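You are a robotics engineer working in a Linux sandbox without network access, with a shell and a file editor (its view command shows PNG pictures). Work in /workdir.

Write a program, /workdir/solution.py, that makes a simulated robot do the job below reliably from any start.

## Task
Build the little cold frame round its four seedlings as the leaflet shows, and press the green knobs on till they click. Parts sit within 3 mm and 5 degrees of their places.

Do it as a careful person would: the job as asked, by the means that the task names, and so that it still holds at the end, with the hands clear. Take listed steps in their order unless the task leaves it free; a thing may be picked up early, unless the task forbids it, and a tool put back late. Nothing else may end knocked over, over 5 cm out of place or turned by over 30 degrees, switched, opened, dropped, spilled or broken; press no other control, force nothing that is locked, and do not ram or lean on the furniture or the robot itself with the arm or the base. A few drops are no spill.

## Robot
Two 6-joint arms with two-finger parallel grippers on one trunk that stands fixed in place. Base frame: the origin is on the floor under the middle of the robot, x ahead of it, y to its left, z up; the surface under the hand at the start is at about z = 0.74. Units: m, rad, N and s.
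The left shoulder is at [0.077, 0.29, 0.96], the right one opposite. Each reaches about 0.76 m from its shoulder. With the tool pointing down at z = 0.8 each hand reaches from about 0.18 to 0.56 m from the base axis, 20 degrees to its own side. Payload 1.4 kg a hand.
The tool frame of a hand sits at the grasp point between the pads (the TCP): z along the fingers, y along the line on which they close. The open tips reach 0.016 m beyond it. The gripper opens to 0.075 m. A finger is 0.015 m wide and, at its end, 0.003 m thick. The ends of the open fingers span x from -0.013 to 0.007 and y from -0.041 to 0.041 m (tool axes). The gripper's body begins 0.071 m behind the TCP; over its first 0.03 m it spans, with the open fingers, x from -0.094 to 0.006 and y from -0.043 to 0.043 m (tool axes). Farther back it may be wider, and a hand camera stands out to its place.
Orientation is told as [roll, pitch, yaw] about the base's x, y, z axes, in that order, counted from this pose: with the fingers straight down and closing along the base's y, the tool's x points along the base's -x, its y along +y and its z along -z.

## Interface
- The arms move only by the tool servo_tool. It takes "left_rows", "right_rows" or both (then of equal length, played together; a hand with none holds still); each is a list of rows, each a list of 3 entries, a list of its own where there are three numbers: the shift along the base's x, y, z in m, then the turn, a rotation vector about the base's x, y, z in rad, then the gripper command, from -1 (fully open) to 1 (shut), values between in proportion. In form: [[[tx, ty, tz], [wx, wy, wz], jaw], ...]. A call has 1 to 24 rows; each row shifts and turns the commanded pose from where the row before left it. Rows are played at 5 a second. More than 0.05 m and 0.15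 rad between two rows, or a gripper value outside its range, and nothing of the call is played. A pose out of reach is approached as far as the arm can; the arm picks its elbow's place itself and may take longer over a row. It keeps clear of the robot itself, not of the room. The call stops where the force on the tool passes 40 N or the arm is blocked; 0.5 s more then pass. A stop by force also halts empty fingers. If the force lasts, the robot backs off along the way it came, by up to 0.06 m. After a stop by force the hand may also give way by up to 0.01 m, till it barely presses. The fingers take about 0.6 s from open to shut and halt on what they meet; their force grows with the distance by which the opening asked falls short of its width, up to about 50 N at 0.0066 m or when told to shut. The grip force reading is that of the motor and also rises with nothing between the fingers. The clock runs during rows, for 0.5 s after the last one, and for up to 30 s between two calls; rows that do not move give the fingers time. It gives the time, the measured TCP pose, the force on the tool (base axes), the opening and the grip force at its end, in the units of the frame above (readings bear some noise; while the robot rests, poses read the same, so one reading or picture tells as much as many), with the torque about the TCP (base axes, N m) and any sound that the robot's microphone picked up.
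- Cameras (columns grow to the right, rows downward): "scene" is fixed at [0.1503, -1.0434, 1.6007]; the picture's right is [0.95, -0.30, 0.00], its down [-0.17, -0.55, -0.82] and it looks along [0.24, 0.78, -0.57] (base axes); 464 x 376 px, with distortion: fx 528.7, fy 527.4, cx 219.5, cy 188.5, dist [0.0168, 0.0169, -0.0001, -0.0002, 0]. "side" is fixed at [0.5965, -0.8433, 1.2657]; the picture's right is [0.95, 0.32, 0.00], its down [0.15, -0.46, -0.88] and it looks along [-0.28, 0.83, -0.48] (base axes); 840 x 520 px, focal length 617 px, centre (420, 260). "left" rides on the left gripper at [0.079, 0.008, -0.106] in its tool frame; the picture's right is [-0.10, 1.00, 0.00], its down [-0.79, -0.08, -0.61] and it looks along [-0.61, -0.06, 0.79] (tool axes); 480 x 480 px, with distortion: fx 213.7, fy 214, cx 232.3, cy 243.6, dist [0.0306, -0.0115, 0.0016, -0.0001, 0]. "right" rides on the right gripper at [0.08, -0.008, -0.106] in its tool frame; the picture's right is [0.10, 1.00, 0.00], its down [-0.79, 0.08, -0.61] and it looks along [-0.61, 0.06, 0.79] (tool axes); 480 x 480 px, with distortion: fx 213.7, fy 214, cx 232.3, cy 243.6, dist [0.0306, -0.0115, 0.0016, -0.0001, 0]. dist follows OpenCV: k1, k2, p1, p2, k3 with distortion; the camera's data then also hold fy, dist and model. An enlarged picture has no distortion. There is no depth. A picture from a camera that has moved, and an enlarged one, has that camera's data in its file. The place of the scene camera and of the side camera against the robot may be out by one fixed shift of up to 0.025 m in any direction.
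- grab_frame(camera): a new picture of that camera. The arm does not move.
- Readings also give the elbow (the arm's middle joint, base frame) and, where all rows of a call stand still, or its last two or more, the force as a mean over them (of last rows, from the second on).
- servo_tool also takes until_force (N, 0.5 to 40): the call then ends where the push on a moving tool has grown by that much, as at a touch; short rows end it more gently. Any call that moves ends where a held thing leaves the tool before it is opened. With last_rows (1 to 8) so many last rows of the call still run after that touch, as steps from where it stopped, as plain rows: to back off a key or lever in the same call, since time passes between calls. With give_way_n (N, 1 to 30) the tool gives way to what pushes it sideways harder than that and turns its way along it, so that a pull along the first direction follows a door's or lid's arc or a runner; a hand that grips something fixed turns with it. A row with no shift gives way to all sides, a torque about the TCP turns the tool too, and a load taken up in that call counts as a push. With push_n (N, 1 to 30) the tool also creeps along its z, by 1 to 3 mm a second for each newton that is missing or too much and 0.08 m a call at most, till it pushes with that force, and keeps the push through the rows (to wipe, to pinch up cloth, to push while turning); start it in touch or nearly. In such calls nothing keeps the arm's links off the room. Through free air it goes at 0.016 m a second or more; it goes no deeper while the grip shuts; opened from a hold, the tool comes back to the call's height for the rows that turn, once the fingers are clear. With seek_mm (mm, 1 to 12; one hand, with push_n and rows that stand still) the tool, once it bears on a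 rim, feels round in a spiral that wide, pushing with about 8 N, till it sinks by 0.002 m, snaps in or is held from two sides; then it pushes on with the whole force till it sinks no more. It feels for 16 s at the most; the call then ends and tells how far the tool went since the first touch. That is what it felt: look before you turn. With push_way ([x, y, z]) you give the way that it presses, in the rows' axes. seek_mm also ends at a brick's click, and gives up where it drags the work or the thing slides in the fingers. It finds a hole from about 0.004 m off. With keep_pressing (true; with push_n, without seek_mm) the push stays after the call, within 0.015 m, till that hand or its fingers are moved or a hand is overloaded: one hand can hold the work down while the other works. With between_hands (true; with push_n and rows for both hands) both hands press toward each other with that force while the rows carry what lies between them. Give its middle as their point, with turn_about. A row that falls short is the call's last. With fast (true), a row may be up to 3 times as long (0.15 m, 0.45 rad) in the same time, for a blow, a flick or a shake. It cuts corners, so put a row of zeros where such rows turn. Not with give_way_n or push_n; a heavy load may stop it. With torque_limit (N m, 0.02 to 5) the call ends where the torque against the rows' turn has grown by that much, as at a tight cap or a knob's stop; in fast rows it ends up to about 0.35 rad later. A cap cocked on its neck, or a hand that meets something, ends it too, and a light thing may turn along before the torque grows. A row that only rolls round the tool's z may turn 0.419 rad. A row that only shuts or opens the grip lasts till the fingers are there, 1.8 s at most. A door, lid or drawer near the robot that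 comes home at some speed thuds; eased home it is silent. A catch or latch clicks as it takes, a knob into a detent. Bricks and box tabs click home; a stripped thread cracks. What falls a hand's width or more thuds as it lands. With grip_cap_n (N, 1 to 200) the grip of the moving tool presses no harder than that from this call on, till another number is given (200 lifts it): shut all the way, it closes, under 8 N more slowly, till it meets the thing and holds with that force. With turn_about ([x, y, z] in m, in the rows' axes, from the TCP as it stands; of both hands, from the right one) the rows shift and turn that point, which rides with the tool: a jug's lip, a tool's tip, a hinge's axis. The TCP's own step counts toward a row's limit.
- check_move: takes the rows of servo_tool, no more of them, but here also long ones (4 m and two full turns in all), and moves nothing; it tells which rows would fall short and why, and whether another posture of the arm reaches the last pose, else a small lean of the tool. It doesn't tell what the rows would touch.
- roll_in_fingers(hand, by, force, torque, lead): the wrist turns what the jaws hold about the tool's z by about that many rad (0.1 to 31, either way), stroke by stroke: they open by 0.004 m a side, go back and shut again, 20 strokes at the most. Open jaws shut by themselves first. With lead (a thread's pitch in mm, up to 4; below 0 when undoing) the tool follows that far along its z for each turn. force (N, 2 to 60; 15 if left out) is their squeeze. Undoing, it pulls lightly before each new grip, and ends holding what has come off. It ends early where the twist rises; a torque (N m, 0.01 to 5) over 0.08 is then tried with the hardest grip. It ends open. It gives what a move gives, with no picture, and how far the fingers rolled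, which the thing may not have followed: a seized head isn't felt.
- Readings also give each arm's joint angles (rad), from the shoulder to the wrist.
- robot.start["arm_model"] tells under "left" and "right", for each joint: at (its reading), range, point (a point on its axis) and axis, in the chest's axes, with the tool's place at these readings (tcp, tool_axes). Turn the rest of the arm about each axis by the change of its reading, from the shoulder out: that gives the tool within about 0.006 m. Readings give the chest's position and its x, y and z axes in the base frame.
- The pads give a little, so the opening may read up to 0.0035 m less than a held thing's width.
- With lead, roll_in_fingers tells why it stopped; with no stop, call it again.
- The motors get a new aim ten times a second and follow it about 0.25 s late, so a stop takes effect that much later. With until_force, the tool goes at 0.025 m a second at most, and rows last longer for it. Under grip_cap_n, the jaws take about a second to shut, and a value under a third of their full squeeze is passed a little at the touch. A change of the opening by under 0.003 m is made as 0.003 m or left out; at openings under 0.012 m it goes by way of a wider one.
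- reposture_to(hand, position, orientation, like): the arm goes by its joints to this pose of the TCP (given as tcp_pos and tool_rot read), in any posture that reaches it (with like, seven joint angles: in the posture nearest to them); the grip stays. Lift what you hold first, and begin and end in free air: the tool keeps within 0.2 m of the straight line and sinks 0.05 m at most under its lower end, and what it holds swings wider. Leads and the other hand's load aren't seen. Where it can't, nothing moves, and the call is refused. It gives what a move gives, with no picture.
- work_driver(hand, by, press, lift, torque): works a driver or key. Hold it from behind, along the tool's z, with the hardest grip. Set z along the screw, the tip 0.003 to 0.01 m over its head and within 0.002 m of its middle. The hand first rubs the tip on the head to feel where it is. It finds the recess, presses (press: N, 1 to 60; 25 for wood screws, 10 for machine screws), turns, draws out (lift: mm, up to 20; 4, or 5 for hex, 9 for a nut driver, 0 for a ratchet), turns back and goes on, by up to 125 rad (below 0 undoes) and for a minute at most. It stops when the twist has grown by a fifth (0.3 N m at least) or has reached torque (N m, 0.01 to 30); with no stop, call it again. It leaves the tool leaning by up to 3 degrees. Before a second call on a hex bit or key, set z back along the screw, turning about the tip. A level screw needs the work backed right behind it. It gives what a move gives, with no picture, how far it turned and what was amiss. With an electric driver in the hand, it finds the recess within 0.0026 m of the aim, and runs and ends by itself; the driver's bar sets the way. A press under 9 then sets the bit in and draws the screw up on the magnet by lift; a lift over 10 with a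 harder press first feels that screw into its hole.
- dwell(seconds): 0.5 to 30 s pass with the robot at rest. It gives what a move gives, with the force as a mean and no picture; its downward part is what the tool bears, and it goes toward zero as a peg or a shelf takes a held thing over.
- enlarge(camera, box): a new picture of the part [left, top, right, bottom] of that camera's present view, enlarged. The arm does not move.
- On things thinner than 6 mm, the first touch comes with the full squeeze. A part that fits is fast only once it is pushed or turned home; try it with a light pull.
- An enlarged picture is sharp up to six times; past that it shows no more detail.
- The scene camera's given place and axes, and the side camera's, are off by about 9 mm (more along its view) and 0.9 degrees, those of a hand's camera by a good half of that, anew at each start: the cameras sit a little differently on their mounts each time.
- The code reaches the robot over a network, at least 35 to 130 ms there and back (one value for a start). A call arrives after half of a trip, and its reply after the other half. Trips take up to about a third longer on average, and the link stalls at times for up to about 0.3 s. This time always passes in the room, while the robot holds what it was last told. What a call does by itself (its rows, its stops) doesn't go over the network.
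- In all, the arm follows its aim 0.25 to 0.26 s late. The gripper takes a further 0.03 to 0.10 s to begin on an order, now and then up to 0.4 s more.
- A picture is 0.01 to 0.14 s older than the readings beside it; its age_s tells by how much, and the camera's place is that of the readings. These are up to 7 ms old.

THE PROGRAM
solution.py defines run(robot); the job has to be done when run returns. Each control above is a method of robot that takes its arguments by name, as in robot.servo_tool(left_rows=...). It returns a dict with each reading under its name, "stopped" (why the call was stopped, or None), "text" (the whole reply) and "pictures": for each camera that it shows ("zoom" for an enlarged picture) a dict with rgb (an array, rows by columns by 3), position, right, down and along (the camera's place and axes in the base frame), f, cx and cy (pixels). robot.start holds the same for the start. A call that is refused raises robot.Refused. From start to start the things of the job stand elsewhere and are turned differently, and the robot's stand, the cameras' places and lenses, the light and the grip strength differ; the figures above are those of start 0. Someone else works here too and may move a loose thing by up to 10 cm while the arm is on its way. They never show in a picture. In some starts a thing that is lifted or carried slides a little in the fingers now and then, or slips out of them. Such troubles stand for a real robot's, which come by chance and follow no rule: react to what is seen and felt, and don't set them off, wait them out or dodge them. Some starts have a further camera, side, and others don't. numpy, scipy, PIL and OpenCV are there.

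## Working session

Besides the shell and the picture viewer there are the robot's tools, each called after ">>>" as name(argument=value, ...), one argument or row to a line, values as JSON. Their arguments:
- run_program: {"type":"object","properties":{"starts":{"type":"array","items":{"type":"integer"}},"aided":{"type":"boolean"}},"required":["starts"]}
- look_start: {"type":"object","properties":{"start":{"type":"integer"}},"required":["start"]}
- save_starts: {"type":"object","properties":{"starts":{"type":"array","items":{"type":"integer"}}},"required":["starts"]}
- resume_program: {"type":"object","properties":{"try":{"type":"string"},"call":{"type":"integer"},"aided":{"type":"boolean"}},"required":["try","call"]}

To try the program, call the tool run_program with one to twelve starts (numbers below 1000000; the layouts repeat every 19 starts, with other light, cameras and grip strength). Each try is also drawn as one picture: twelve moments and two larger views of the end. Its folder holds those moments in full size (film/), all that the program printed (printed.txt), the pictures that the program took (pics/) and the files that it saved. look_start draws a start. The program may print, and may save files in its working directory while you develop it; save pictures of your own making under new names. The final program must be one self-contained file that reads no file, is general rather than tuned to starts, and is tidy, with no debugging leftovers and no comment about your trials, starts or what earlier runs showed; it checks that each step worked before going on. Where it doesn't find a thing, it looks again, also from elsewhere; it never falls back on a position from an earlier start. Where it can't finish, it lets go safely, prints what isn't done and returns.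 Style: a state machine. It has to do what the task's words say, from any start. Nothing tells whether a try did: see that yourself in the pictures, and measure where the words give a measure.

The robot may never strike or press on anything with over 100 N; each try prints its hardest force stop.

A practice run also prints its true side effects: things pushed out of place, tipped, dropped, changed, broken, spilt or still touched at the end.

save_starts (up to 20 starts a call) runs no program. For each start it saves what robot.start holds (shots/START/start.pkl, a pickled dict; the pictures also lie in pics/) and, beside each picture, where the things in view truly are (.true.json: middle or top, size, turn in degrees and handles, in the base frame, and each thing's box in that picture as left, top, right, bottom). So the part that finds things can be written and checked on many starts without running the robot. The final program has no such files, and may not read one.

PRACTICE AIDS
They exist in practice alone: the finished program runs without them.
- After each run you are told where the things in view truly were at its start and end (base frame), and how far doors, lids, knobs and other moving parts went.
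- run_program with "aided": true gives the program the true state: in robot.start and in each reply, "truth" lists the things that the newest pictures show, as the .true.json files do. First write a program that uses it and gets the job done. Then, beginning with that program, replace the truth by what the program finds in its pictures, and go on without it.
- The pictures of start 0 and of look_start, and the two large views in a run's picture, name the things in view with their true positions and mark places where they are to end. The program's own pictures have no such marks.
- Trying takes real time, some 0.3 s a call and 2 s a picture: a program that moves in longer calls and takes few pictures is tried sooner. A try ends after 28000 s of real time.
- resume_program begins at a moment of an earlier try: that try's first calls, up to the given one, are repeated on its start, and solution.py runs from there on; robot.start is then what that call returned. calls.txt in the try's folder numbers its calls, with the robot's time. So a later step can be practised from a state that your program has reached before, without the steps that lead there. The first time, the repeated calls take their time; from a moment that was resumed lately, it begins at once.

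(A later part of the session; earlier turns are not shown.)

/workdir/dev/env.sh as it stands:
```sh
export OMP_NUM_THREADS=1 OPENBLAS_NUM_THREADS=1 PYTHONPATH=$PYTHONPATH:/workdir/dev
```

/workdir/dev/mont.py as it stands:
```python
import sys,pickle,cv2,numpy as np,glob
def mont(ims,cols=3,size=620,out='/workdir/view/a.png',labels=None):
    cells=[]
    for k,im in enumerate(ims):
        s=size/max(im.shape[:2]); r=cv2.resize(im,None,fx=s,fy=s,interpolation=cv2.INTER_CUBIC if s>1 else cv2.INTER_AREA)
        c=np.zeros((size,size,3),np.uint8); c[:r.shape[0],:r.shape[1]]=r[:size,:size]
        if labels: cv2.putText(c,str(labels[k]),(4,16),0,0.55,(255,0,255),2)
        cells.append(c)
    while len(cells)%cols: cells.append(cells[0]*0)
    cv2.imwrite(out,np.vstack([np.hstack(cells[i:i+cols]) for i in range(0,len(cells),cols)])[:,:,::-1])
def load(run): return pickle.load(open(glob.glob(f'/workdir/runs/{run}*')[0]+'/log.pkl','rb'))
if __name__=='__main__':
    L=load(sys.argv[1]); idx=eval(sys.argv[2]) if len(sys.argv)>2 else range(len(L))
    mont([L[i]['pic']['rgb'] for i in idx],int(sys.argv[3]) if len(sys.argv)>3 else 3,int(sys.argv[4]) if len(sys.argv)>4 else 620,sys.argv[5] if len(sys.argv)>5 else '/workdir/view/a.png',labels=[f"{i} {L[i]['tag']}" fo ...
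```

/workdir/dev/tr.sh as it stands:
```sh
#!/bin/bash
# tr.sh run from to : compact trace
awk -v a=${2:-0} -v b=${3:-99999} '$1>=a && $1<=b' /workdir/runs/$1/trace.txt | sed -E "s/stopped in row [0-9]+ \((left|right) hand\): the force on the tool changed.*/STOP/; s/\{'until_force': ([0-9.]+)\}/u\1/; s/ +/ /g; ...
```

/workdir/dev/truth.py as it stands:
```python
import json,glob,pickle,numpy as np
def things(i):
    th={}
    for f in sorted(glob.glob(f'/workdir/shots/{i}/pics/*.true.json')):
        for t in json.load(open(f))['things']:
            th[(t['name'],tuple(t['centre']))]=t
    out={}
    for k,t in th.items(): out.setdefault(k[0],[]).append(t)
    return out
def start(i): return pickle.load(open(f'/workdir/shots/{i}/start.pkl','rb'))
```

```bash
cd /workdir; cat src/f_plan.py
```

```text
from e_bench import *

# ----------------------------------------------------------------------------
# How each kind of part is held, where it goes, and which grasp suits a move.
# ----------------------------------------------------------------------------

class Handling:
    """How a kind of part is held and put in; given in millimetres, degrees and newtons.

    styles: (height on the part, offset along it, lean of the hand, depth toward the finger tips, cost).
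    Each style is tried from a number of bearings. entry: how far above its seat the part first meets it.
    spare: how much wider than the part the hand opens. care: the share of the usual room that it leaves round other things.
    """

    def __init__(self, kind, width, styles, bearings, lift, hover=0, entry=0, home=3.5,
                 squeeze=200, spare=16, care=1.0, floor=-100, posts=()):
        height, along, tilt, depth, costs = np.array(styles, float).T
        grasps = shift(along * MM, 0, height * MM) @ turn('y', -tilt * DEG) @ DOWN @ shift(2 * MM, 0, -depth * MM)
        sunk = floor * MM - carry(grasps, FINGER.skin)[..., 2].min(1)
        grasps = shift(z=sunk.clip(0, None)) @ grasps
        around = [Thing(kind, shift(z=1.0))] + [Thing('post', shift(x * MM, 0, 1.0)) for x in posts]
        free = clearance([Thing('palm', shift(z=1.0) @ grasps, shape=PALM)], around) > 6 * MM
        free &= clearance([Thing('finger', shift(z=1.0) @ grasps, shape=FINGER)], around[1:]) > 3 * MM
        self.grasps = turn('z', np.arange(bearings) * 2 * np.pi / bearings) @ grasps[free, None]
        self.costs = (costs + (abs(tilt - 15) / 35) ** 2)[free, None]
        self.width, self.lift, self.hover, self.entry, self.home = np.array([width, lift, hover, entry, home]) * MM
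        self.squeeze, self.care, self.opening = squeeze, care, (width + spare) * MM
        self.turns = range(0, bearings, max(1, round(SHAPES[kind].symmetry / (2 * np.pi) * bearings)))


def styles(heights, offsets, tilts, depths, price=0.0):
    """Every combination; the first height, offset and depth are the best ones."""
    return [(h, a, t, d, 0.3 * (h != heights[0]) + price * abs(a) + 1.0 * (d != depths[0]))
            for h, a, t, d in itertools.product(heights, offsets, tilts, depths)]


TILTS = (-15, 0, 10, 20, 30, 40, 50, 60)
# A far pot is taken by the very finger tips, with the hand as flat as its camera allows.
AT_ARMS_LENGTH = [(43, 0, 64, 11, 1)] + [(43.3, -short, 66, 11, 1.2 + short ** 2 / 12) for short in (0, 2, 4, 6, 8)]
# The flatter the hand, the sooner a knob wedges on its peg.
FROM_ABOVE = [(16, 0, tilt, 6, 0.06 * max(tilt - 30, 0)) for tilt in TILTS[1:]]
HANDLING = {
    'base': Handling('base', 21, styles([-6], [-42, 42], TILTS, [13]), 2, lift=40, floor=-8),
    'pot': Handling('pot', 46, styles([42], [0], TILTS[1:], [2]) + AT_ARMS_LENGTH, 24,
                    lift=60, hover=80, entry=WELL_DEPTH, squeeze=10, care=0.4),
    'post': Handling('post', 22, styles([76, 58], [0], TILTS, [0]), 4, lift=55, hover=60, entry=TENON),
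    'short pane': Handling('short pane', 4, styles([82, 64], [0, -20, 20, 35], TILTS, [0], 0.015), 2,
                           lift=35, hover=125, entry=POST_HEIGHT, posts=(-65, 65)),
    'long pane': Handling('long pane', 4, styles([82, 64], [0, -25, 25, -50, 50], TILTS, [0], 0.015), 2,
                          lift=35, hover=125, entry=POST_HEIGHT, posts=(-95, 95)),
    'frame': Handling('frame', 26, styles([5], [0, -15], TILTS, [13], 0.03), 2, lift=40, hover=40, entry=PEG_TOP - POST_HEIGHT, floor=1.5),
    'knob': Handling('knob', 22, FROM_ABOVE, 24, lift=70, hover=35, entry=11.5, home=5.5, floor=5),
    'lid': Handling('lid', 20, styles([25], [0], TILTS[1:], [3]), 24, lift=55, hover=40, entry=5.7, home=2.5, floor=8)}
HANDLING['frame'].grasps = turn('z', 90 * DEG) @ HANDLING['frame'].grasps
POT_TILTS = (0, 15, 30, 45, 55, 60, 70, 83, 96, 110, 128, -20, -35, -50, -65, -83, -110)
FALLEN = {
    'pot': Handling('pot', 46, styles([42, 28], [0], POT_TILTS, [4, 10]), 24, lift=60, spare=10, care=0.5),
    'post': Handling('post', 22, styles([58, 76, 30], [0], (0, 30, 58, 66, 74, 90, 115, -60, -90, -115), [9.5]), 4,
                     lift=55, spare=10, care=0.5),
    'knob': Handling('knob', 22, styles([16], [0], (0, 25, 50, 83, 110, 130, 148, -50, -83, -110), [10.5, 12.5]), 24,
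                     lift=70, spare=10, care=0.5)}


def handling_at(kind, poses):
    return FALLEN[kind] if kind in FALLEN and np.min(lean(poses)) > LEANING else HANDLING[kind]


def seat_at(x, y, z, yaw=0):
    return shift(x * MM, y * MM, z * MM) @ turn('z', yaw * DEG)


# The leaflet's steps in their order, each with its seats on the base.
SEATS = {'pot': [seat_at(x, y, -WELL_DEPTH) for x, y in WELLS],
         'post': [seat_at(x, y, 0, 180 + 90 * k) for k, (x, y) in enumerate(CORNERS)],
         'short pane': [seat_at(x, 0, 0, 90) for x in (-95, 95)],
         'long pane': [seat_at(0, y, 0) for y in (-65, 65)],
         'frame': [seat_at(0, 0, POST_HEIGHT)],
         'knob': [seat_at(x, y, POST_HEIGHT + FRAME_HEIGHT) for x, y in CORNERS],
         'lid': [seat_at(x, 0, POST_HEIGHT + LEDGE) for x in (-44.5, 44.5)]}


BATCH = 1500


def rate(arm, tools, rise, opening, obstacles=None, care=1.0):
    """What it costs to bring the hand straight down to each of the tool poses; infinite where it can't be done."""
    costs, gap = np.full(tools.shape[:-2], np.inf), (3 * care - 2) * MM
    if costs.size > BATCH:
        batches = np.array_split(tools.reshape(-1, 4, 4), costs.size // BATCH + 1)
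        return np.concatenate([rate(arm, batch, rise, opening, obstacles, care) for batch in batches]).reshape(costs.shape)
    usable = (tools[..., 2, :3] @ HAND_CORNERS.T).min(-1) + tools[..., 2, 3] > TABLE + gap
    joints, slack = arm.posture(shift(z=np.array([0, rise / 2, rise + 0.005])) @ tools[usable][:, None])
    reached = slack.min(-1) > 0.05 * care - 0.02
    usable[usable] = reached
    costs[usable] = 0.08 / slack[reached].min(-1).clip(0.01, None)
    if obstacles is not None and reached.any():
        parts = arm.parts(joints[reached].reshape(-1, 6), opening)
        fingers, rest = [clearance(group, obstacles).reshape(-1, 3).min(1) for group in (parts[:2], parts[2:3] + parts[4:])]
        tight = ramp(fingers, 8 * MM, 0) + 2 * ramp(rest, 25 * MM, 0) + 3 * ((fingers < 1 * MM) | (rest < 5 * MM))
        costs[usable] += np.where((fingers > gap) & (rest > 5 * care * MM), tight, np.inf)
    return costs


class Seat(Node):
    """A place for a kind of part, on the table or in a holder.

    The part comes down from hover and first meets the holder at entry; both are heights above the seat.
    """

    def __init__(self, kind, offset, holder, cost=0.0):
        super().__init__(offset, holder)
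        handling, self.part, self.cost = HANDLING[kind], None, cost
        self.hover, self.entry = (handling.hover, handling.entry) if holder else (handling.lift, 0.0)
        if holder and holder.kind == 'pane rack':
            self.entry = (SLOT_TOP - SLOT_FLOOR) * MM


Move = collections.namedtuple('Move', 'arm thing grasp seat')
RELEASE_GAP = 3 * MM
RELAY, ASTRAY, OUT_OF_REACH = 9.0, 18.0, 40.0
WALLS = ('pot', 'post', 'short pane', 'long pane', 'frame')


# Slides in a holder's own axes: millimetres along x and y, and degrees. A pane can't drag its rack along the slot,
# and it has play in it, so the rack may trail the hand.
TRAIL = np.array([0, 14, 2])
SLIDES = {'base': grid(either_way(14, 28, 42), either_way(14, 28, 42), either_way(9, 17, 25)),
          'pane rack': grid([0], either_way(14, 28, 42, 60, 80, 100), either_way(9, 17, 25, 34, 43, 52))}


def standing(pose):
    """The pose without the little lean that a part has in its holder."""
    return upright(pose, pose[2, 3]) if lean(pose) < LEANING else pose


def pairing_costs(picks, places):
    """For each part and seat the cost of the best grasp for both, or of a relay between two grasps."""
    direct = (picks[..., None, :, :, :] + places).min((-1, -2, -3))
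    apart = picks.min((-1, -2, -3)).clip(None, OUT_OF_REACH)[..., None] + places.min((-1, -2, -3)).clip(None, OUT_OF_REACH)
    return np.minimum(direct, apart + RELAY)


def cheapest_pairing(costs):
    """The least sum over the last two axes (parts and seats) when each part gets a seat of its own."""
    parts, seats = costs.shape[-2:]
    if parts > seats:
        return cheapest_pairing(np.swapaxes(costs, -1, -2))
    return np.min([costs[..., range(parts), order].sum(-1) for order in itertools.permutations(range(seats), parts)], axis=0)


class Planner(Bench):
    def __init__(self, robot):
        super().__init__(robot)
        self.seats, self.failures, self.shifts = {}, [], collections.Counter()
        self.ways_home, self.put_aside = {}, set()

    def lay_out_seats(self):
        self.seats = {kind: [Seat(kind, offset, self.base) for offset in offsets] for kind, offsets in SEATS.items()}

    def top_out(self, top):
        """Once the frame is on its seat, it holds the posts, and the knobs and lids go where it has their places."""
        for seat in self.seats['post'] + self.seats['knob'] + self.seats['lid']:
            seat.offset, seat.parent = inverse(top.offset) @ seat.offset, top.part
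            if seat.part:
                seat.part.offset, seat.part.parent = seat.offset, seat.parent

    def free_seats(self, kind):
        return [seat for seat in self.seats[kind] if seat.part is None]

    def unseat(self, thing):
        for seat in self.seats[thing.kind]:
            if seat.part is thing:
                seat.part = None

    def loose(self, *kinds):
        return [thing for kind in kinds for thing in self.all(kind) if all(seat.part is not thing for seat in self.seats[kind])]

    def fallen(self):
        return [thing for thing in self.loose(*FALLEN) if thing.leans()]

    def ready(self, *kinds):
        return [thing for thing in self.loose(*kinds) if thing not in self.fallen()]

    def fixtures(self, without):
        return [thing for thing in self.things if thing is not without] + [STAND]

    def walls(self):
        return [Thing(kind, seat.pose) for kind in WALLS for seat in self.seats[kind]]

    def lift(self, thing):
        """How far the thing has to be raised to be free."""
        handling = HANDLING[thing.kind]
        return max(handling.lift, handling.hover * (thing.parent is self.base))

    def pick_costs(self, kind, poses, obstacles=None, lift=0.0):
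        """Costs by arm, style and bearing, on the last three axes."""
        handling = handling_at(kind, poses)
        tools = poses[..., None, None, :, :] @ handling.grasps
        costs = [rate(arm, tools, max(lift, handling.lift), handling.opening, obstacles, handling.care) for arm in self.arms]
        return np.stack(costs, -3) + handling.costs

    def picks(self, thing):
        """The costs of picking the thing up now. An arm and a lean of the hand that have failed with it cost more."""
        costs = self.pick_costs(thing.kind, standing(thing.pose), self.fixtures(thing), self.lift(thing))
        tilts = lean(handling_at(thing.kind, thing.pose).grasps)
        for move in self.failures:
            costs[self.arms.index(move.arm)] += 1.5 * (move.thing is thing) * (abs(tilts - lean(move.grasp)) < 5 * DEG)
        return costs

    def place_costs(self, handling, poses, hover, obstacles=None):
        """Costs by arm, style and bearing, with the part turned the best of the ways that look alike."""
        tools = poses[..., None, None, :, :] @ handling.grasps
        costs = np.stack([rate(arm, tools, hover, handling.width + 2 * RELEASE_GAP, obstacles, handling.care) for arm in self.arms], -3)
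        return np.min([np.roll(costs, k, -1) for k in handling.turns], axis=0)

    def seat_costs(self, handling, seats, obstacles=None):
        return self.place_costs(handling, np.array([seat.pose for seat in seats]), seats[0].hover, obstacles)

    def taken(self, seat, thing):
        others = [other for other in self.loose(*SEATS) if other is not thing]
        return clearance([Thing(thing.kind, shift(z=np.linspace(0, seat.hover, 4)) @ seat.pose)], others, table=False).min() < 1 * MM

    def move_of(self, thing, seat, costs):
        arm, style, bearing = np.unravel_index(costs.argmin(), costs.shape)
        return Move(self.arms[arm], thing, handling_at(thing.kind, thing.pose).grasps[style, bearing], seat)

    def table_stops(self, thing, rest=STANDING):
        """Free places on the table for the thing in this way of resting. Tight ones cost more."""
        yaws = (0, 90)[:1 + bool(thing.shape.symmetry)] if rest is STANDING else range(0, 360, 45)
        x, y, yaw = grid(np.arange(0.27, 0.6, 0.03), np.arange(-0.42, 0.48, 0.03), yaws).T
        poses = shift(x, y, TABLE) @ turn('z', yaw * DEG) @ rest
        room = clearance([Thing(thing.kind, poses)], self.fixtures(thing), table=False) * self.on_table(poses) * self.on_table(shift(x, y))
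        return [Seat(thing.kind, poses[k], None, 3 * ramp(room[k], 0.032, 0.015)) for k in np.argsort(-room)[:400] if room[k] > 0.015]

    def stops(self, thing):
        """Places where the thing can be stood on its way."""
        holes = [(seat.offset, self.base) for seat in self.free_seats(thing.kind)]
        if thing.kind == 'post':
            holes += [(seat_at(0, y, BOARD), rack) for rack in self.all('post rack') for y in POST_HOLES]
            holes = [(offset @ turn('z', k * 90 * DEG), holder) for offset, holder in holes for k in range(4)]
        elif 'pane' in thing.kind:
            holes += [(seat_at(0, y, SLOT_FLOOR), rack) for rack in self.all('pane rack') for y in PANE_SLOTS]
        else:
            return self.table_stops(thing)
        stops = [Seat(thing.kind, offset, holder) for offset, holder in holes]
        return [stop for stop in stops if not self.taken(stop, thing)]

    def plan_relay(self, thing, stops, places, coming=()):
        """A move to one of the stops from which the thing gets on at these costs, also once the coming things stand in the way."""
        picks, handling = self.picks(thing), handling_at(thing.kind, thing.pose)
        if not stops or not np.isfinite(picks.min() + places.min()):
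            return None
        poses, costs, hover = np.array([stop.pose for stop in stops]), np.array([stop.cost for stop in stops]), stops[0].hover

        def legs(chosen, obstacles):
            first = picks + self.place_costs(handling, poses[chosen], hover, obstacles)
            second = self.pick_costs(thing.kind, poses[chosen], obstacles and [*obstacles, *coming], hover) + places
            return first, first.min((1, 2, 3)) + second.min((1, 2, 3)) + costs[chosen]

        guesses = np.concatenate([legs(slice(start, start + 50), None)[1] for start in range(0, len(stops), 50)])
        order = np.argsort(guesses)[:np.isfinite(guesses).sum()]
        for start in range(0, min(len(order), 80), 16):
            likely = order[start:start + 16]
            first, totals = legs(likely, self.fixtures(thing))
            if np.isfinite(totals.min()):
                return self.move_of(thing, stops[likely[totals.argmin()]], first[totals.argmin()])
        return None

    def plan_parking(self, thing):
        """A move that stands the thing where it is easy to get at when its turn comes."""
        places = self.seat_costs(HANDLING[thing.kind], self.free_seats(thing.kind) or self.seats[thing.kind]).clip(None, RELAY).mean(0)
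        return self.plan_relay(thing, self.stops(thing), places, [] if thing.kind in WALLS else self.walls())

    def plan_righting(self):
        """A move that stands a fallen part up, or else lays it down so that it is nearer to being stood up."""
        for thing in self.fallen():
            if np.isfinite(self.picks(thing).min()):
                move = self.plan_parking(thing)
                places = self.seat_costs(FALLEN[thing.kind], self.stops(thing)).min(0)
                side_up = turn('z', np.round(np.arctan2(thing.pose[2, 1], -thing.pose[2, 0]) / (np.pi / 2)) * np.pi / 2)
                for rest in RESTS[thing.kind] @ side_up:
                    if not move and LEANING < lean(rest) < max(lean(thing.pose), np.pi / 2) + 10 * DEG:
                        move, places = self.plan_relay(thing, self.table_stops(thing, rest), places), np.zeros_like(places)
                if move and self.shifts[thing] < 8:
                    self.shifts[thing] += 1
                    return move
        return None

    def plan_freeing(self):
        """A move that sets aside a neighbour of a fallen part that no hand can get at."""
        for thing in self.fallen():
            if not np.isfinite(self.picks(thing).min()):
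                gaps = {other: clearance([thing], [other], table=False)[0] for other in self.all('pot') + self.ready('knob', 'lid', 'frame')}
                for other in sorted(gaps, key=gaps.get):
                    move = other is not thing and gaps[other] < 0.025 and self.shifts[other] < 2 and self.plan_parking(other)
                    if move:
                        self.shifts[other] += 2
                        return move
        return None

    def plan_clearing(self):
        """A move that sets aside a knob or a lid that the walls would shut off."""
        for thing in self.ready('knob', 'lid'):
            obstacles = [other for other in self.fixtures(thing) if other.kind not in WALLS] + self.walls()
            if self.free_seats('post') and thing not in self.put_aside and self.pick_costs(thing.kind, thing.pose, obstacles).min() > 2.2:
                move = self.plan_parking(thing)
                if move and self.shifts[thing] < 4:
                    self.shifts[thing] += 1
                    return move
        return None

    def plan_press(self, seat):
        """A move that takes hold of a knob on its peg."""
        costs = self.picks(seat.part)
        if not np.isfinite(costs.min()):
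            raise Trouble('no grasp reaches the loose knob')
        return self.move_of(seat.part, seat, costs)

    def plan_move(self, kind):
        """The move that leaves the rest of the step easiest: near parts and hard seats go first, relays before all."""
        things, seats = self.ready(kind), self.free_seats(kind)
        if not things:
            return None
        staying = [other for other in self.fixtures(None) if other not in things]
        later = pairing_costs(self.pick_costs(kind, np.array([standing(thing.pose) for thing in things]), staying),
                              self.seat_costs(HANDLING[kind], seats, staying))
        options = []
        for (i, thing), (j, seat) in itertools.product(enumerate(things), enumerate(seats)):
            if not self.taken(seat, thing):
                rest = np.delete(np.delete(later, i, 0), j, 1)
                total = 0.7 * later[i, j] + (cheapest_pairing(rest) if rest.size else 0)
                options.append((total + 8 * thing.pose[0, 3] - 0.3 * later[:, j].min(), i, j))
        for _, i, j in sorted(options):
            picks, places = self.picks(things[i]), self.seat_costs(HANDLING[kind], [seats[j]], self.fixtures(things[i]))[0]
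            if (picks + places).min() < picks.min() + RELAY:
                return self.move_of(things[i], seats[j], picks + places)
            move = self.plan_relay(things[i], self.stops(things[i]), places)
            if move:
                return move
        return None

    def plan_fetch(self):
        """A move that takes a knob by its round head, however it lies, to lay it down in the open.

        Beside a wall the hand may sway, or open wide and take the knob off its middle.
        """
        bearing, tilt, sway = grid(range(0, 360, 15), range(-24, 49, 12), either_way(12, 24)).T * DEG
        handling, move, least = HANDLING['knob'], None, np.inf
        for thing, arm, aside in itertools.product(self.loose('knob'), self.arms, either_way(18 * MM)):
            tools = hand_pose(thing.mark(), bearing, tilt) @ turn('x', sway) @ shift(2 * MM, aside, -10 * MM)
            costs = rate(arm, tools, handling.lift, handling.opening + 2 * abs(aside), self.fixtures(thing), 0.5)
            costs += 4 * bool(aside) + 4 * abs(sway) + 2 * abs(tools[:, :3, 1] @ thing.pose[:3, 2])
            for failure in self.failures:
                costs += 3 * (failure.thing is thing) * (norm(step_between(thing.pose @ failure.grasp, tools)[:, 3:]) < 20 * DEG)
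            if costs.min() < least and self.shifts[thing] < 7:
                move, least = Move(arm, thing, inverse(standing(thing.pose)) @ tools[costs.argmin()], None), costs.min()
        if move:
            self.shifts[move.thing] += 1
        return move

    def home(self, holder):
        """Where the base or the rack would stand if it had not been slid."""
        return holder.pose @ self.ways_home.get(holder, np.eye(4))

    def stray(self, holder, poses):
        """How far the poses are from the holder's home, in place and in turn, as shares of how far it may be left."""
        offsets = inverse(self.home(holder)) @ poses
        return np.stack([norm(offsets[..., :2, 3]) / (45 * MM), abs(heading(offsets)) / (27 * DEG)])

    def slides(self, holder):
        """For each slide of the holder, none first: the poses that it gets to at the most and at the least, and the cost."""
        slides = SLIDES[holder.kind]
        x, y, yaw = np.stack([slides, slides - slides.clip(-TRAIL, TRAIL)], 1).T
        poses = holder.pose @ turn('z', yaw * DEG / 2) @ shift(x * MM, y * MM) @ turn('z', yaw * DEG / 2)
        steps = step_between(holder.pose, poses[0])
        group = self.riders(holder)
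        others = [other for other in self.things if other not in group]
        room = np.min([clearance([Thing(part.kind, stepped(holder.pose, share * steps) @ inverse(holder.pose) @ part.pose)
                                  for part in group], others, table=False) for share in (1 / 3, 2 / 3, 1)], axis=0)
        stray = self.stray(holder, poses).max(1)
        costs = 2 + (1.35 if holder is self.base else 0.8) * stray.sum(0) + 0.4 * (0.005 - room).clip(0, None) / MM
        costs += np.where(self.on_table(poses[0]) & (self.shifts[holder] < 7), 3 * bool(self.shifts[holder]), np.inf)
        costs[0] = 0
        return poses, costs + ASTRAY * (stray.max(0) > 1)

    def efforts(self, bases, racks):
        """What the posts, the panes and the frame would cost, for each pose of the base and each slide of the pane rack."""
        total = 0
        for kind in ('post', 'short pane', 'long pane', 'frame'):
            things, seats = self.ready(kind), self.free_seats(kind)
            if things and seats:
                sources = [racks @ standing(thing.offset) if thing.parent in self.all('pane rack') else standing(thing.pose)[None, None]
                           for thing in things]
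                picks = self.pick_costs(kind, np.stack(np.broadcast_arrays(*sources), 2))
                places = self.place_costs(HANDLING[kind], bases[:, None] @ [seat.offset for seat in seats], seats[0].hover)
                total = total + cheapest_pairing(np.array([pairing_costs(picks, place) for place in places]))
        return total.max(1)

    def plan_slide(self, kind):
        """A move that slides the empty base, or the rack by a pane: to bring parts and seats into easy reach, or back home."""
        rack, = self.all('pane rack')
        if len(self.riders(self.base)) == 1:
            holder, handles, (poses, costs), (racks, rack_costs) = self.base, [self.base], self.slides(self.base), self.slides(rack)
            costs += (self.efforts(poses[0], racks) + rack_costs).min(1)
        elif 'pane' in kind:
            holder, handles, (poses, costs) = rack, self.riders(rack)[1:], self.slides(rack)
            costs += self.efforts(self.base.pose[None], poses)[0]
        else:
            return None
        picks = {handle: self.picks(handle) for handle in handles}
        for pose in poses[0, np.argsort(costs)[:(costs < costs[0]).sum()]]:
            grips = {handle: cost + self.pick_costs(handle.kind, pose @ inverse(holder.pose) @ standing(handle.pose))
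                     for handle, cost in picks.items()}
            for handle in sorted(grips, key=lambda handle: grips[handle].min()):
                if np.isfinite(grips[handle].min()):
                    return self.move_of(handle, Node(pose), grips[handle])
        return self.plan_handle(rack, *handles) if holder is rack and len(handles) == 1 else None

    def plan_handle(self, rack, pane):
        """A move that puts the last pane into the nearest slot of a rack that is astray, to slide it back by."""
        stops = [stop for stop in self.stops(pane) if stop.parent is rack]
        nearest = min(stops, key=lambda stop: (self.home(rack) @ stop.offset)[0, 3])
        if self.stray(rack, rack.pose).max() > 1 and norm((nearest.pose - pane.pose)[:3, 3]) > 0.03:
            return self.plan_relay(pane, [nearest], np.zeros(1))
        return None
```

```bash
cd /workdir/dev; . ./env.sh; cat suffix.py; cat ed.py; cat fz.py; ls ../runs | tail -30; du -sh ../runs
```

```text
# ---- development harness ----
import os, pickle, time, sys, builtins, traceback, json, resource
np.set_printoptions(precision=2, suppress=True, linewidth=190)
DEV = dict(n=0, k=0, clock=0.0, out=None, fits=[], job=None)


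def trace(*a):
    if DEV['out']:
        print('%4d %6.1f' % (DEV['n'], DEV['clock']), *a, file=DEV['out'], flush=True)


class Recorder:
    def __init__(self, robot):
        self.r, self.start, self.Refused = robot, robot.start, robot.Refused

    def __getattr__(self, name):
        def call(**kw):
            drop = DEV.get('drop')
            if drop and name == 'servo_tool' and drop[0].name + '_rows' in kw and drop[1] in [f.name for f in traceback.extract_stack()]:
                key, DEV['drop'] = drop[0].name + '_rows', None
                k = int(drop[2] * max(len(kw[key]) - 2, 0))
                rows = kw[key][:k] + [[r[0], r[1], 1 - 2 * (HANDLING[drop[0].held.kind].width + 0.012) / OPEN] for r in kw[key][k:k + 2]]
                self.r.servo_tool(**{key: rows})
                reply = self.r.servo_tool(**{key: [[[0, 0, 0], [0, 0, 0], rows[-1][2]]] * 2 + [[[0, 0, 0], [0, 0, 0], 1]] * 3})
                reply['stopped'] = 'test: the held thing left the tool'
                DEV['n'] += 1
            else:
                reply = getattr(self.r, name)(**kw)
            DEV['n'] += 1
            DEV['clock'] = reply.get('clock', DEV['clock'])
            if name != 'enlarge':
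                h = 'left' if 'left_rows' in kw else 'right'
                odd = [l for l in reply['text'].split('\n') if not l.startswith(('left', 'right', 'chest', 'clock', 'truth', 'stopped', 'heard'))] + [(k, reply[k]) for k in reply if not k.startswith(('left', 'right', 'chest', 'clock', 'truth', 'stopped', 'text', 'pictures'))]
                opts = {k: v for k, v in kw.items() if not k.endswith('rows')}
                if opts or reply['stopped'] or odd or DEV.get('all') or sys._getframe(3).f_code.co_name in ('grip', 'bear'):
                    trace('   ', h[0], len(kw.get(h + '_rows', [])), 'rows', opts, 'at', (np.array(reply[h + '_tcp_pos']) * 1000).round(1).tolist(), 'F', reply[h + '_wrist_force'],
                          'w %.1f' % (reply[h + '_width'] * 1000), 'g', reply[h + '_grasp_force'], (reply['stopped'] or '')[:75], odd or '')
            return reply
        return call


def overlay(view, things, others=(), scale=1):
    im = cv2.resize((view.rgb * (0.7 + 0.3 * view.clear[..., None])).astype(np.uint8), None, fx=scale, fy=scale, interpolation=cv2.INTER_CUBIC)
    for k, t in enumerate(things):
        e = visible_edges(t, view, [o for o in others if o.kind != t.kind or norm(o.pose[:3, 3] - t.pose[:3, 3]) > .012])
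        if len(e):
            for p in view.project(carry(t.pose, e[:, :3]))[0]:
                cv2.circle(im, tuple(np.clip((p + .5) * scale * 8 - 4, -1e5, 1e5).astype(int)), 5, (255, 0, 255) if k == 0 else (0, 90, 255), -1, cv2.LINE_AA, 3)
    return im


class Saver(pickle.Pickler):
    def persistent_id(self, o):
        if isinstance(o, Recorder): return ('robot',)
        if isinstance(o, Trouble): return ('trouble', str(o), getattr(o, 'thing', None))
        if isinstance(o, Shape):
            for k, s in [*SHAPES.items(), ('finger', FINGER), ('palm', PALM), ('unseen', UNSEEN.shape), ('stand', STAND.shape)]:
                if s is o: return ('shape', k)
        if isinstance(o, type) and o.__name__ in globals() and globals()[o.__name__] is o: return ('class', o.__name__)
        if isinstance(o, np.ndarray) and o.ndim == 2 and o.shape[1] == 6 and len(o) > 3000: return ('none',)
        if isinstance(o, np.ndarray) and o.ndim >= 2 and o.shape[:2] == (480, 480) and o.dtype == np.float32 and o.ndim == 3: return ('none',)
        if isinstance(o, dict) and 'leaf' in o and 'pale' in o: return ('none',)


class Loader(pickle.Unpickler):
    robot = None
    def persistent_load(self, p):
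        if p[0] == 'robot': return self.robot
        if p[0] == 'trouble': return Trouble(p[1], p[2])
        if p[0] == 'shape': return {**SHAPES, 'finger': FINGER, 'palm': PALM, 'unseen': UNSEEN.shape, 'stand': STAND.shape}[p[1]]
        if p == ('class', 'Lost'): return lambda *a: Lost.__new__(Lost, *a)
        if p[0] == 'class': return globals()[p[1]]


def load(path, robot=None):
    l = Loader(open(path, 'rb')); l.robot = robot
    return l.load()


def instrument():
    global fit
    plain = fit
    def logged(freedoms, things, views, others=(), **kw):
        who = sys._getframe(1).f_code.co_name
        k = 1
        while who in ('observe', 'match', '<listcomp>'): k += 1; who = sys._getframe(k).f_code.co_name
        quiet = who in ('sight_base', 'spot', 'sight_fingers', 'best_fit', '<lambda>')
        before = [n.offset for n in freedoms]
        if not quiet:
            DEV['k'] += 1
            with open('fits/%04d.pkl' % DEV['k'], 'wb') as f: Saver(f).dump((freedoms, things, views, list(others)))
        shares = plain(freedoms, things, views, others, **kw)
        if not quiet:
            moved = ['%s %.1f/%.1f' % (getattr(n, 'kind', 'hand')[:5], norm(untwist(inverse(b) @ n.offset)[:3]) * 1000, norm(untwist(inverse(b) @ n.offset)[3:]) / DEG) for n, b in zip(freedoms, before)]
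            trace('  fit', DEV['k'], who, things[0].kind, shares, *moved)
            cv2.imwrite('fits/%04d.jpg' % DEV['k'], np.hstack([overlay(v, things, others) for v in views[:3]])[..., ::-1])
        return shares
    fit = logged
    global best_fit
    plain_best = best_fit
    def logged_best(node, starts, freedoms, things, views, others, *a):
        k = 1
        while (who := sys._getframe(k).f_code.co_name) in ('observe', 'match'): k += 1
        before = inverse(views[0].pose) @ things[0].pose
        if who == 'examine':
            DEV['k'] += 1
            with open('fits/%04d.pkl' % DEV['k'], 'wb') as f: Saver(f).dump((freedoms, things, views, list(others)))
        shares = plain_best(node, starts, freedoms, things, views, others, *a)
        d = untwist(inverse(before) @ inverse(views[0].pose) @ things[0].pose)
        if who in ('examine', 'find_again') or norm(d[:3]) > .003 or norm(d[3:]) > .05:
            if who != 'examine': DEV['k'] += 1
            trace('  JUMP', DEV['k'], who, things[0].kind, shares, '%.1f/%.1f' % (norm(d[:3]) * 1000, norm(d[3:]) / DEG), things[0].pose[:3, 3] * 1000, things[0].pose[:3, 2])
            cv2.imwrite('fits/%04d.jpg' % DEV['k'], np.hstack([overlay(v, things, others) for v in views[:3]])[..., ::-1])
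        return shares
    best_fit = logged_best
    def wrap(name):
        method = getattr(Job, name)
        def state(self):
            m = self.move
            trace('STATE', name, *(['mem', resource.getrusage(resource.RUSAGE_SELF).ru_maxrss >> 10] if name == 'choose' else []), *([m.arm.name, m.thing.kind, m.thing.pose[:3, 3] * 1000, 'to', m.seat and (m.seat.pose[:3, 3] * 1000).round(), 'tilt %.0f' % (180 - lean(m.grasp) / DEG)] if name == 'grasp' else []))
            with open('snaps/%d.pkl' % DEV['n'], 'wb') as f: Saver(f).dump((name, DEV['n'], self))
            if name == 'choose' and self.seats and any(k in STOP_AFTER and not self.free_seats(k) and self.unchecked[0][-1] != k for k in self.seats): return None
            if name == 'carry' and m.seat in self.seats[m.thing.kind]:
                n = len(self.seats[m.thing.kind]) - len(self.free_seats(m.thing.kind))
                rng = np.random.default_rng()
                if n in DROPS.get(m.thing.kind, []):
                    DROPS[m.thing.kind].remove(n)
                    DEV['drop'] = (m.arm, 'travel' if rng.random() < .8 else 'align', rng.random())
            try: return method(self)
            except Trouble as t:
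                trace('TROUBLE', t); print(DEV['n'], name, 'trouble:', t); raise
        state.__name__ = name
        setattr(Job, name, state)
    for name in STATES:
        if hasattr(Job, name): wrap(name)
    def after(name, note):
        method = getattr(Job, name)
        def noted(self, *a, **k):
            r = method(self, *a, **k); note(self, r, *a); return r
        setattr(Job, name, noted)
    def note_measure(self, r, *a):
        t = self.move.thing; e = step_between(self.goal.pose, t.pose)
        trace('      off', e[:3] * 1000, e[3:] / DEG, 'miss %.1f' % (level_miss(t, self.goal.pose) * 1000))
    after('measure', note_measure)
    def note_travel(self, r, arm, joints):
        d = norm((arm.hand.pose - arm.frames(joints)[3])[:3, 3])
        if not r or d > .025: trace('  TRAVEL', arm.name, sys._getframe(2).f_code.co_name, r, 'short %.0f' % (d * 1000))
    after('travel', note_travel)
    after('park', lambda self, r, arm: sys._getframe(2).f_code.co_name == 'travel' and trace('  PARK by travel', arm.name, r, bool(arm.held)))
    glide = Arm.glide
    def noted_glide(self, steps, **k):
        a = self.frames(self.joints)[3]; r = glide(self, steps, **k)
        with open('glides.txt', 'a') as f: print(DEV['n'], self.side, int(bool(r)), *np.round(np.array(steps)[-1] * 1000, 2), *np.round(step_between(a, self.frames(self.joints)[3]) * 1000, 2), file=f)
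        return r
    Arm.glide = noted_glide
    def note_cal(self, r, sightings, tips):
        trace('  calibrate', r.round(1), self.base.pose[:2, 3] * 1000)
        pickle.dump(([(a.name, q, s) for a, q, s in sightings], {a.name: t for a, t in tips.items()}, {a.name: a.given_mount for a in self.arms}), open('cal.pkl', 'wb'))
    after('calibrate', note_cal)
    seek = Job.seek
    def noted_seek(self, thing, views, others):
        with open('fits/seek%d.pkl' % DEV['n'], 'wb') as f: Saver(f).dump((self, thing, views, others))
        r = seek(self, thing, views, others)
        trace('  seek', thing.kind, r, thing.pose[:3, 3] * 1000, 'lean %.0f' % (lean(thing.pose) / DEG), bool(thing.parent)); return r
    Job.seek = noted_seek
    take = Spots.take_best
    def noted_take(self, *a):
        r = take(self, *a); trace('  green', r[0] * 1000, '%.2f' % r[1]); return r
    Spots.take_best = noted_take
    after('spot', lambda self, r, kind, *a: trace('  spot', kind, [(t.pose[:2, 3] * 1000).round().tolist() for t in self.all(kind)]))


STATES = 'wake survey choose grasp slide carry insert press release verify recover lay_down inspect give_up finish'.split()
STOP_AFTER, RESUME, AT, DROPS = [], None, None, {}


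def run(robot):
    os.makedirs('fits', exist_ok=True); os.makedirs('snaps', exist_ok=True)
    DEV['out'] = open('trace.txt', 'w'); t0 = time.time()
    instrument()
    robot = Recorder(robot)
    if RESUME:
        paths = [p if '/' in p else '/workdir/runs/%s/snaps/%s.pkl' % tuple(p.split(':')) for p in RESUME.split()]
        name, DEV['n'], job = min((load(p, robot) for p in paths), key=lambda s: abs(max(a.reading['clock'] for a in s[2].arms) - robot.start['clock']))
        for arm in job.arms:
            if not hasattr(arm, 'first_joints'): arm.errors[GIVE] -= USUAL_GIVE; arm.first_joints = None
            errors, arm.errors = arm.errors, 0 * arm.errors
            arm.postures = arm.sample_postures(); arm.errors = errors
        for k, v in dict(origin=None, anchor=None, troubles=[], surveys=1, surveyed=True, unpressed=[], failures=[], shifts=collections.Counter(), grooves=collections.defaultdict(float), lost=[], clicked={s for s in job.seats.get('knob', []) if s.part}, put_aside=set(), ways_home={}, table=None, unchecked=[u for u in [['pot'], ['pot', 'post'], ['lid']] if not job.seats or job.free_seats(u[-1])]).items():
            job.__dict__.setdefault(k, v)
        for a in job.arms: a.__dict__.setdefault('heard', ''); a.hand.__dict__.setdefault('doubt', Hand(a.hand.pose, a.joints[2]).doubt)
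        if job.table is None and job.all('leaflet'): job.outline_table()
        job.wake = getattr(job, AT or name)
    else:
        job = Job(robot)
    DEV['job'] = job
    try:
        job.run()
    except Exception:
        traceback.print_exc(file=sys.stdout, limit=-4)
    print('done', {k: sum(s.part is not None for s in v) for k, v in job.seats.items()}, 'cpu %.0f mem %d' % (time.process_time(), resource.getrusage(resource.RUSAGE_SELF).ru_maxrss >> 10))
def sub(p,a,b):
    p='/workdir/src/'+[f for f in __import__('os').listdir('/workdir/src') if f.startswith(p+'_')][0] if len(p)==1 else p
    s=open(p).read(); assert a in s,(p,a); open(p,'w').write(s.replace(a,b))
def cut(p,a,b,new):
    p='/workdir/src/'+[f for f in __import__('os').listdir('/workdir/src') if f.startswith(p+'_')][0] if len(p)==1 else p
    s=open(p).read(); i=s.index(a); j=s.index(b,i+1) if b else len(s); open(p,'w').write(s[:i]+new+s[j:])
from util import *
for d in sorted(glob.glob('/workdir/runs/'+sys.argv[1])):
    if not os.path.exists(d+'/glides.txt'): continue
    g=np.loadtxt(d+'/glides.txt'); k=(norm(g[:,3:6])>1.5)&(abs(g[:,9:15]).max(1)<0.02)
    rooms=[]
    for l in open(d+'/trace.txt'):
        if 'STATE release' in l or 'STATE insert' in l:
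            j=load(f'{d}/snaps/{l.split()[0]}.pkl')[2]; a=j.move.arm; b=j.other(a)
            r=b.room(b.joints[None],a.parts(),False)[0]*1000, a.room(a.joints[None],b.parts(),False)[0]*1000
            if r[0]<39: rooms.append('%s%s:%.0f/%.0f'%(l.split()[3][0],l.split()[0],*r))
    print(os.path.basename(d),g[k,0].astype(int),rooms)
058_start145
059_start144
060_start143
061_start135
062_start146
062_start147
062_start148
062_start149
062_start150
062_start151
062_start152
062_start153
062_start154
062_start155
062_start156
062_start157
063_start147
064_start147
065_start158
065_start159
065_start160
065_start161
065_start162
065_start163
065_start164
065_start165
065_start166
065_start167
065_start168
065_start169
2.8G	../runs
```

```bash
cd /workdir/dev; . ./env.sh; grep -n -i "trouble" ../runs/065_start168/trace.txt | head; cat util.py | head -80; cat a3.py
```

```text
592: 601  661.7 TROUBLE the knob is not where it should be
810: 853  952.6 TROUBLE the left hand does not get round the knob
844: 909 1017.4 TROUBLE the left hand does not get round the knob
import sys,time,glob,pickle; sys.path.insert(0,'/workdir/src')
import importlib,os
_last=sorted(glob.glob('/workdir/src/[a-z]_*.py'))[-1]
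globals().update({k:v for k,v in vars(importlib.import_module(os.path.basename(_last)[:-3])).items() if not k.startswith('__')})
from mont import mont
import truth
exec(open('/workdir/dev/suffix.py').read())
def log(run):
    f=open(glob.glob(f'/workdir/runs/{run}')[0]+'/log.pkl','rb'); L=[]
    while True:
        try: L.append(pickle.load(f))
        except EOFError: return L
def data(run): return pickle.load(open(glob.glob(f'/workdir/runs/{run}')[0]+'/data.pkl','rb'))
def loadfit(run,k):
    fr,th,vs,ot=load(f'/workdir/runs/{run}/fits/{k:04d}.pkl')
    for v in vs: v.rgb=v.picture['rgb'].astype(np.float32)
    return fr,th,vs,ot
def crop(view,points,size=620,things=(),others=(),pad=8):
    p=view.project(np.array(points))[0]; c=(p.min(0)+p.max(0))/2; h=np.ptp(p,axis=0).max()/2+pad; s=size/(2*h)
    M=np.array([[s,0,(h-c[0])*s],[0,s,(h-c[1])*s]]); im=cv2.warpAffine(view.picture['rgb'],M,(size,size),flags=cv2.INTER_CUBIC)
    for k,t in enumerate(things):
        e=visible_edges(t,view,others)
        for q in view.project(carry(t.pose,e[:,:3]))[0]:
            cv2.circle(im,tuple(np.clip((M@np.r_[q,1])*8,-1e5,1e5).astype(int)),8,(255,0,255) if k==0 else (0,90,255),-1,cv2.LINE_AA,3)
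    return im
def rectify(view,pose,xr,zr,y=0,res=8):
    X,Z=np.meshgrid(np.arange(xr[0],xr[1],1/res),np.arange(zr[1],zr[0],-1/res))
    p=view.project(carry(pose,np.stack([X,0*X+y,Z],-1).reshape(-1,3)*MM))[0].reshape(X.shape+(2,)).astype(np.float32)
    im=cv2.remap(view.picture['rgb'],p,None,cv2.INTER_CUBIC)
    for x in range(int(xr[0])//10*10,int(xr[1]),10): cv2.line(im,(int((x-xr[0])*res),0),(int((x-xr[0])*res),14),(255,0,0)); cv2.putText(im,str(x),(int((x-xr[0])*res),26),0,.4,(255,0,0))
    for z in range(int(zr[0])//10*10,int(zr[1]),10): cv2.line(im,(0,int((zr[1]-z)*res)),(14,int((zr[1]-z)*res)),(255,0,0)); cv2.putText(im,str(z),(14,int((zr[1]-z)*res)),0,.4,(255,0,0))
    return im
def loadjob(run,n):
    name,n,job=load(f'/workdir/runs/{run}/snaps/{n}.pkl')
    for a in job.arms:
        if not hasattr(a,'first_joints'): a.errors[GIVE]-=USUAL_GIVE
        e,a.errors=a.errors,0*a.errors; a.postures=a.sample_postures(); a.errors=e; a.hand.__dict__.setdefault('doubt', Hand(a.hand.pose, a.joints[2]).doubt)
    job.__dict__.setdefault('ways_home',{})
    return job
def say(m): return m and '%s %s g%.0f -> %s L%.0f'%(m.arm.name,m.thing.kind,180-lean(m.grasp)/DEG,(m.seat.pose[:3,3]*1000).round(),lean(m.seat.pose)/DEG)
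def picture(run,call):
    calls=[int(l.split()[0]) for l in open(f'/workdir/runs/{run}/calls.txt') if 'enlarge' in l]
    p=sorted(p for p in glob.glob(f'/workdir/runs/{run}/pics/*.png') if '/000_' not in p)[calls.index(call)]
    d=json.load(open(p[:-3]+'json')); d['rgb']=cv2.imread(p)[...,::-1].copy(); return d
from util import *
import sys
# offline plan of the whole job from the survey of a real run
for run in sys.argv[1:]:
    np.random.seed(0)
    fs=sorted(glob.glob(f'/workdir/runs/{run}/snaps/*.pkl'),key=lambda p:int(os.path.basename(p)[:-4]))
    name,n,b=next(x for x in map(load,fs) if x[0]=='grasp'); fresh=Job(type('R',(),dict(start=truth.start(0))))
    for k,v in vars(fresh).items(): b.__dict__.setdefault(k,v)
    b.lay_out_seats(); b.shifts.clear(); out=[]; t0=time.time(); last=None
    for _ in range(40):
        kind=next((k for k in b.seats if b.free_seats(k)),None)
        if not kind: break
        if kind!=last: out.append('|'+kind[:4]); last=kind
        try:
            m=b.plan_slide(kind)
            if m and not isinstance(m.seat,Seat):
                t=m.thing.parent or m.thing; st=step_between(t.pose,m.seat.pose); b.shifts[t]+=1; home=b.home(t)
                out.append('[%s %.0f %.0f %.0f]'%(t.kind[:4],st[0]*1e3,st[1]*1e3,st[5]/DEG)); L=norm(st[:3]); tr=.1*L if t.kind=='base' else min(L,.013 if abs(st[5])<.02 else np.random.uniform(0,.011)); t.offset=stepped(t.pose,np.r_[st[:3]*(1-tr/(L+1e-9)),st[3:5],st[5]-np.clip(st[5],-.03,.03)])@shift(np.random.normal(0,.004)*(t.kind!='base')); b.ways_home[t]=inverse(t.pose)@home; continue
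            m=m or b.plan_clearing() or b.plan_move(kind)
        except Trouble as e: out.append('FAIL '+str(e)); Saver(open('/tmp/fail.pkl','wb')).dump(b); break
        H=HANDLING[m.thing.kind]; tool=standing(m.thing.pose)@m.grasp
        c=rate(m.arm,tool[None],H.lift,H.width+.016,b.fixtures(m.thing))[0]
        angles=np.array(H.turns)*2*np.pi/H.grasps.shape[1]; cs=rate(m.arm,m.seat.pose@turn('z',angles)@m.grasp,m.seat.hover,H.width+.006,b.fixtures(m.thing))
        final=m.seat in b.seats[kind]
        out.append('%s%s%.0f%s'%('' if final else 'RELAY' if m.thing.kind==kind else 'CLEAR',m.arm.name[0],180-lean(tool)/DEG,':%.1f/%.1f'%(c,cs.min()) if max(c,cs.min())>2 else ''))
        m.thing.parent,m.thing.offset=m.seat.parent,m.seat.offset
        if final: m.seat.part=m.thing
    print(run[4:],b.stray(b.all('pane rack')[0],b.all('pane rack')[0].pose),' '.join(out),'%.0fs'%(time.time()-t0),flush=True)
```

```bash
cd /workdir/dev; . ./env.sh; grep -H "TRAVEL" ../runs/05[2-9]*/trace.txt ../runs/06*/trace.txt | grep True | cut -c9- | head -40; W=170 bash tr.sh 065_start168 830 912 | head -60; ls ../runs/065_start168/snaps | sort -n | awk '$1+0>820 && $1+0<960' | tr '\n' ' '
```

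```text
052_start124/trace.txt: 356  474.6   TRAVEL left watch True short 114
058_start144/trace.txt: 159  258.0   TRAVEL left watch True short 122
062_start151/trace.txt:  11   15.8   TRAVEL left tour True short 57
065_start164/trace.txt: 235  343.9   TRAVEL left watch True short 133
065_start168/trace.txt: 837  942.7   TRAVEL left reach True short 39
065_start168/trace.txt: 893 1007.6   TRAVEL left reach True short 42
832 JUMP 205 find_again base [0.59] 1.2/0.1 [428.27 37.63 762. ] [0. 0. 1.]
832 JUMP 206 find_again post rack [0.71] 0.9/0.1 [ 512.79 -198.1 738.71] [0. 0. 1.]
832 JUMP 207 find_again pane rack [0.8] 0.7/0.1 [487.61 255.34 738.83] [0. 0. 1.]
832 green [270. 300. 755.] 2.27
836 green [270. 300. 755.] 5.72
836 JUMP 208 examine knob [0.86] 128.9/0.5 [272.56 299.33 738.46] [-0. 0.01 1. ]
836 fit 209 examine knob [0.86] hand 0.1/0.0 hand 0.1/0.0 knob 0.0/0.0
836 seek knob True [272.59 299.33 740. ] lean 0 False
836 STATE choose mem 576
836 STATE grasp left knob [272.59 299.33 740. ] to [528. -22. 871.] tilt 30
837 PARK by travel right False False
837 TRAVEL left reach True short 39
838 fit 210 sight knob [0.68] hand 2.0/0.4 knob 2.4/0.1
839 l 19 rows u12 at [242.9, 310.8, 852.3] F [1.7, 0.0, 0.5] w 37.8 g 0.1 
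840 l 11 rows u12 at [242.9, 310.8, 852.3] F [0.0, 0.3, -0.1] w 37.8 g 0.0 
841 l 11 rows u12 at [242.9, 310.8, 852.3] F [-0.2, -0.4, -0.4] w 37.8 g 0.1 
842 l 11 rows u12 at [242.9, 310.8, 852.3] F [0.0, 0.3, 1.1] w 37.8 g 0.0 
843 fit 211 sight knob [0.69] hand 2.1/0.2 knob 0.5/0.0
844 l 19 rows u12 at [242.9, 310.8, 852.3] F [-0.6, -0.3, 0.4] w 37.8 g 0.1 
845 l 11 rows u12 at [242.9, 310.8, 852.3] F [0.1, 0.2, 0.3] w 37.8 g 0.1 
846 l 11 rows u12 at [242.9, 310.8, 852.3] F [0.1, -0.1, 1.0] w 37.8 g 0.0 
847 l 11 rows u12 at [242.9, 310.8, 852.3] F [0.3, 0.1, -0.1] w 37.8 g 0.1 
848 fit 212 sight knob [0.7] hand 1.9/0.2 knob 0.2/0.0
849 l 19 rows u12 at [242.9, 310.8, 852.3] F [-0.4, -0.2, 0.2] w 37.8 g 0.1 
850 l 11 rows u12 at [242.9, 310.7, 852.3] F [0.2, 0.2, 1.0] w 37.8 g 0.1 
851 l 11 rows u12 at [242.9, 310.7, 852.3] F [0.6, -0.4, 0.4] w 37.8 g 0.0 
852 l 11 rows u12 at [242.9, 310.7, 852.3] F [-0.3, 0.5, 0.1] w 37.8 g 0.0 
853 fit 213 sight knob [0.68] hand 1.8/0.2 knob 0.1/0.0
853 TROUBLE the left hand does not get round the knob
853 STATE recover
854 l 1 rows {} at [242.9, 310.7, 852.3] F [0.4, 1.4, 0.5] w 37.8 g 0.1 
855 l 1 rows {} at [242.9, 310.7, 852.3] F [0.9, 0.3, 0.1] w 37.8 g 0.0 
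856 STATE choose mem 576
856 STATE survey
888 JUMP 214 find_again base [0.65] 0.7/0.2 [428.5 37.01 762. ] [0. 0. 1.]
888 JUMP 215 find_again post rack [0.7] 0.5/0.3 [ 513.25 -197.93 738.71] [0. 0. 1.]
888 JUMP 216 find_again pane rack [0.81] 0.4/0.2 [488.01 255.38 738.83] [0. 0. 1.]
888 green [270. 300. 755.] 2.70
892 green [270. 300. 755.] 6.05
892 JUMP 217 examine knob [0.85] 3.9/0.5 [272.45 299.6 738.42] [-0. 0. 1.]
892 fit 218 examine knob [0.85] hand 0.2/0.1 hand 0.3/0.1 knob 0.1/0.2
892 seek knob True [272.5 299.58 740. ] lean 0 False
892 STATE choose mem 576
892 STATE grasp left knob [272.5 299.58 740. ] to [528. -23. 871.] tilt 40
893 PARK by travel right False False
893 TRAVEL left reach True short 42
894 fit 219 sight knob [0.67] hand 2.0/0.3 knob 2.1/0.1
895 l 20 rows u12 at [238.7, 312.1, 850.3] F [0.3, 0.4, 0.3] w 37.8 g 0.0 
896 l 12 rows u12 at [238.7, 312.1, 850.3] F [-0.5, -0.2, 0.0] w 37.8 g 0.0 
897 l 12 rows u12 at [238.7, 312.1, 850.3] F [-0.1, -1.1, 0.2] w 37.8 g 0.1 
898 l 12 rows u12 at [238.7, 312.1, 850.3] F [0.4, -0.3, 0.0] w 37.8 g 0.0 
899 fit 220 sight knob [0.71] hand 1.9/0.3 knob 0.2/0.0
900 l 20 rows u12 at [238.7, 312.1, 850.3] F [0.2, -0.1, 0.1] w 37.8 g 0.1 
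901 l 12 rows u12 at [238.7, 312.1, 850.3] F [-0.4, -0.1, -0.3] w 37.8 g 0.0 
902 l 12 rows u12 at [238.7, 312.1, 850.3] F [-0.7, 0.9, 0.2] w 37.8 g 0.0 
903 l 12 rows u12 at [238.7, 312.1, 850.3] F [-0.1, 0.4, 0.8] w 37.8 g 0.1 
904 fit 221 sight knob [0.7] hand 1.8/0.3 knob 0.1/0.0
905 l 20 rows u12 at [238.7, 312.1, 850.3] F [-0.6, -1.4, 0.1] w 37.8 g 0.1 
906 l 12 rows u12 at [238.7, 312.1, 850.3] F [-1.0, 0.7, -0.6] w 37.8 g 0.1 
907 l 12 rows u12 at [238.7, 312.1, 850.3] F [-0.8, 0.0, 0.3] w 37.8 g 0.0 
836.pkl 853.pkl 856.pkl 892.pkl 909.pkl 912.pkl 948.pkl 958.pkl 
```

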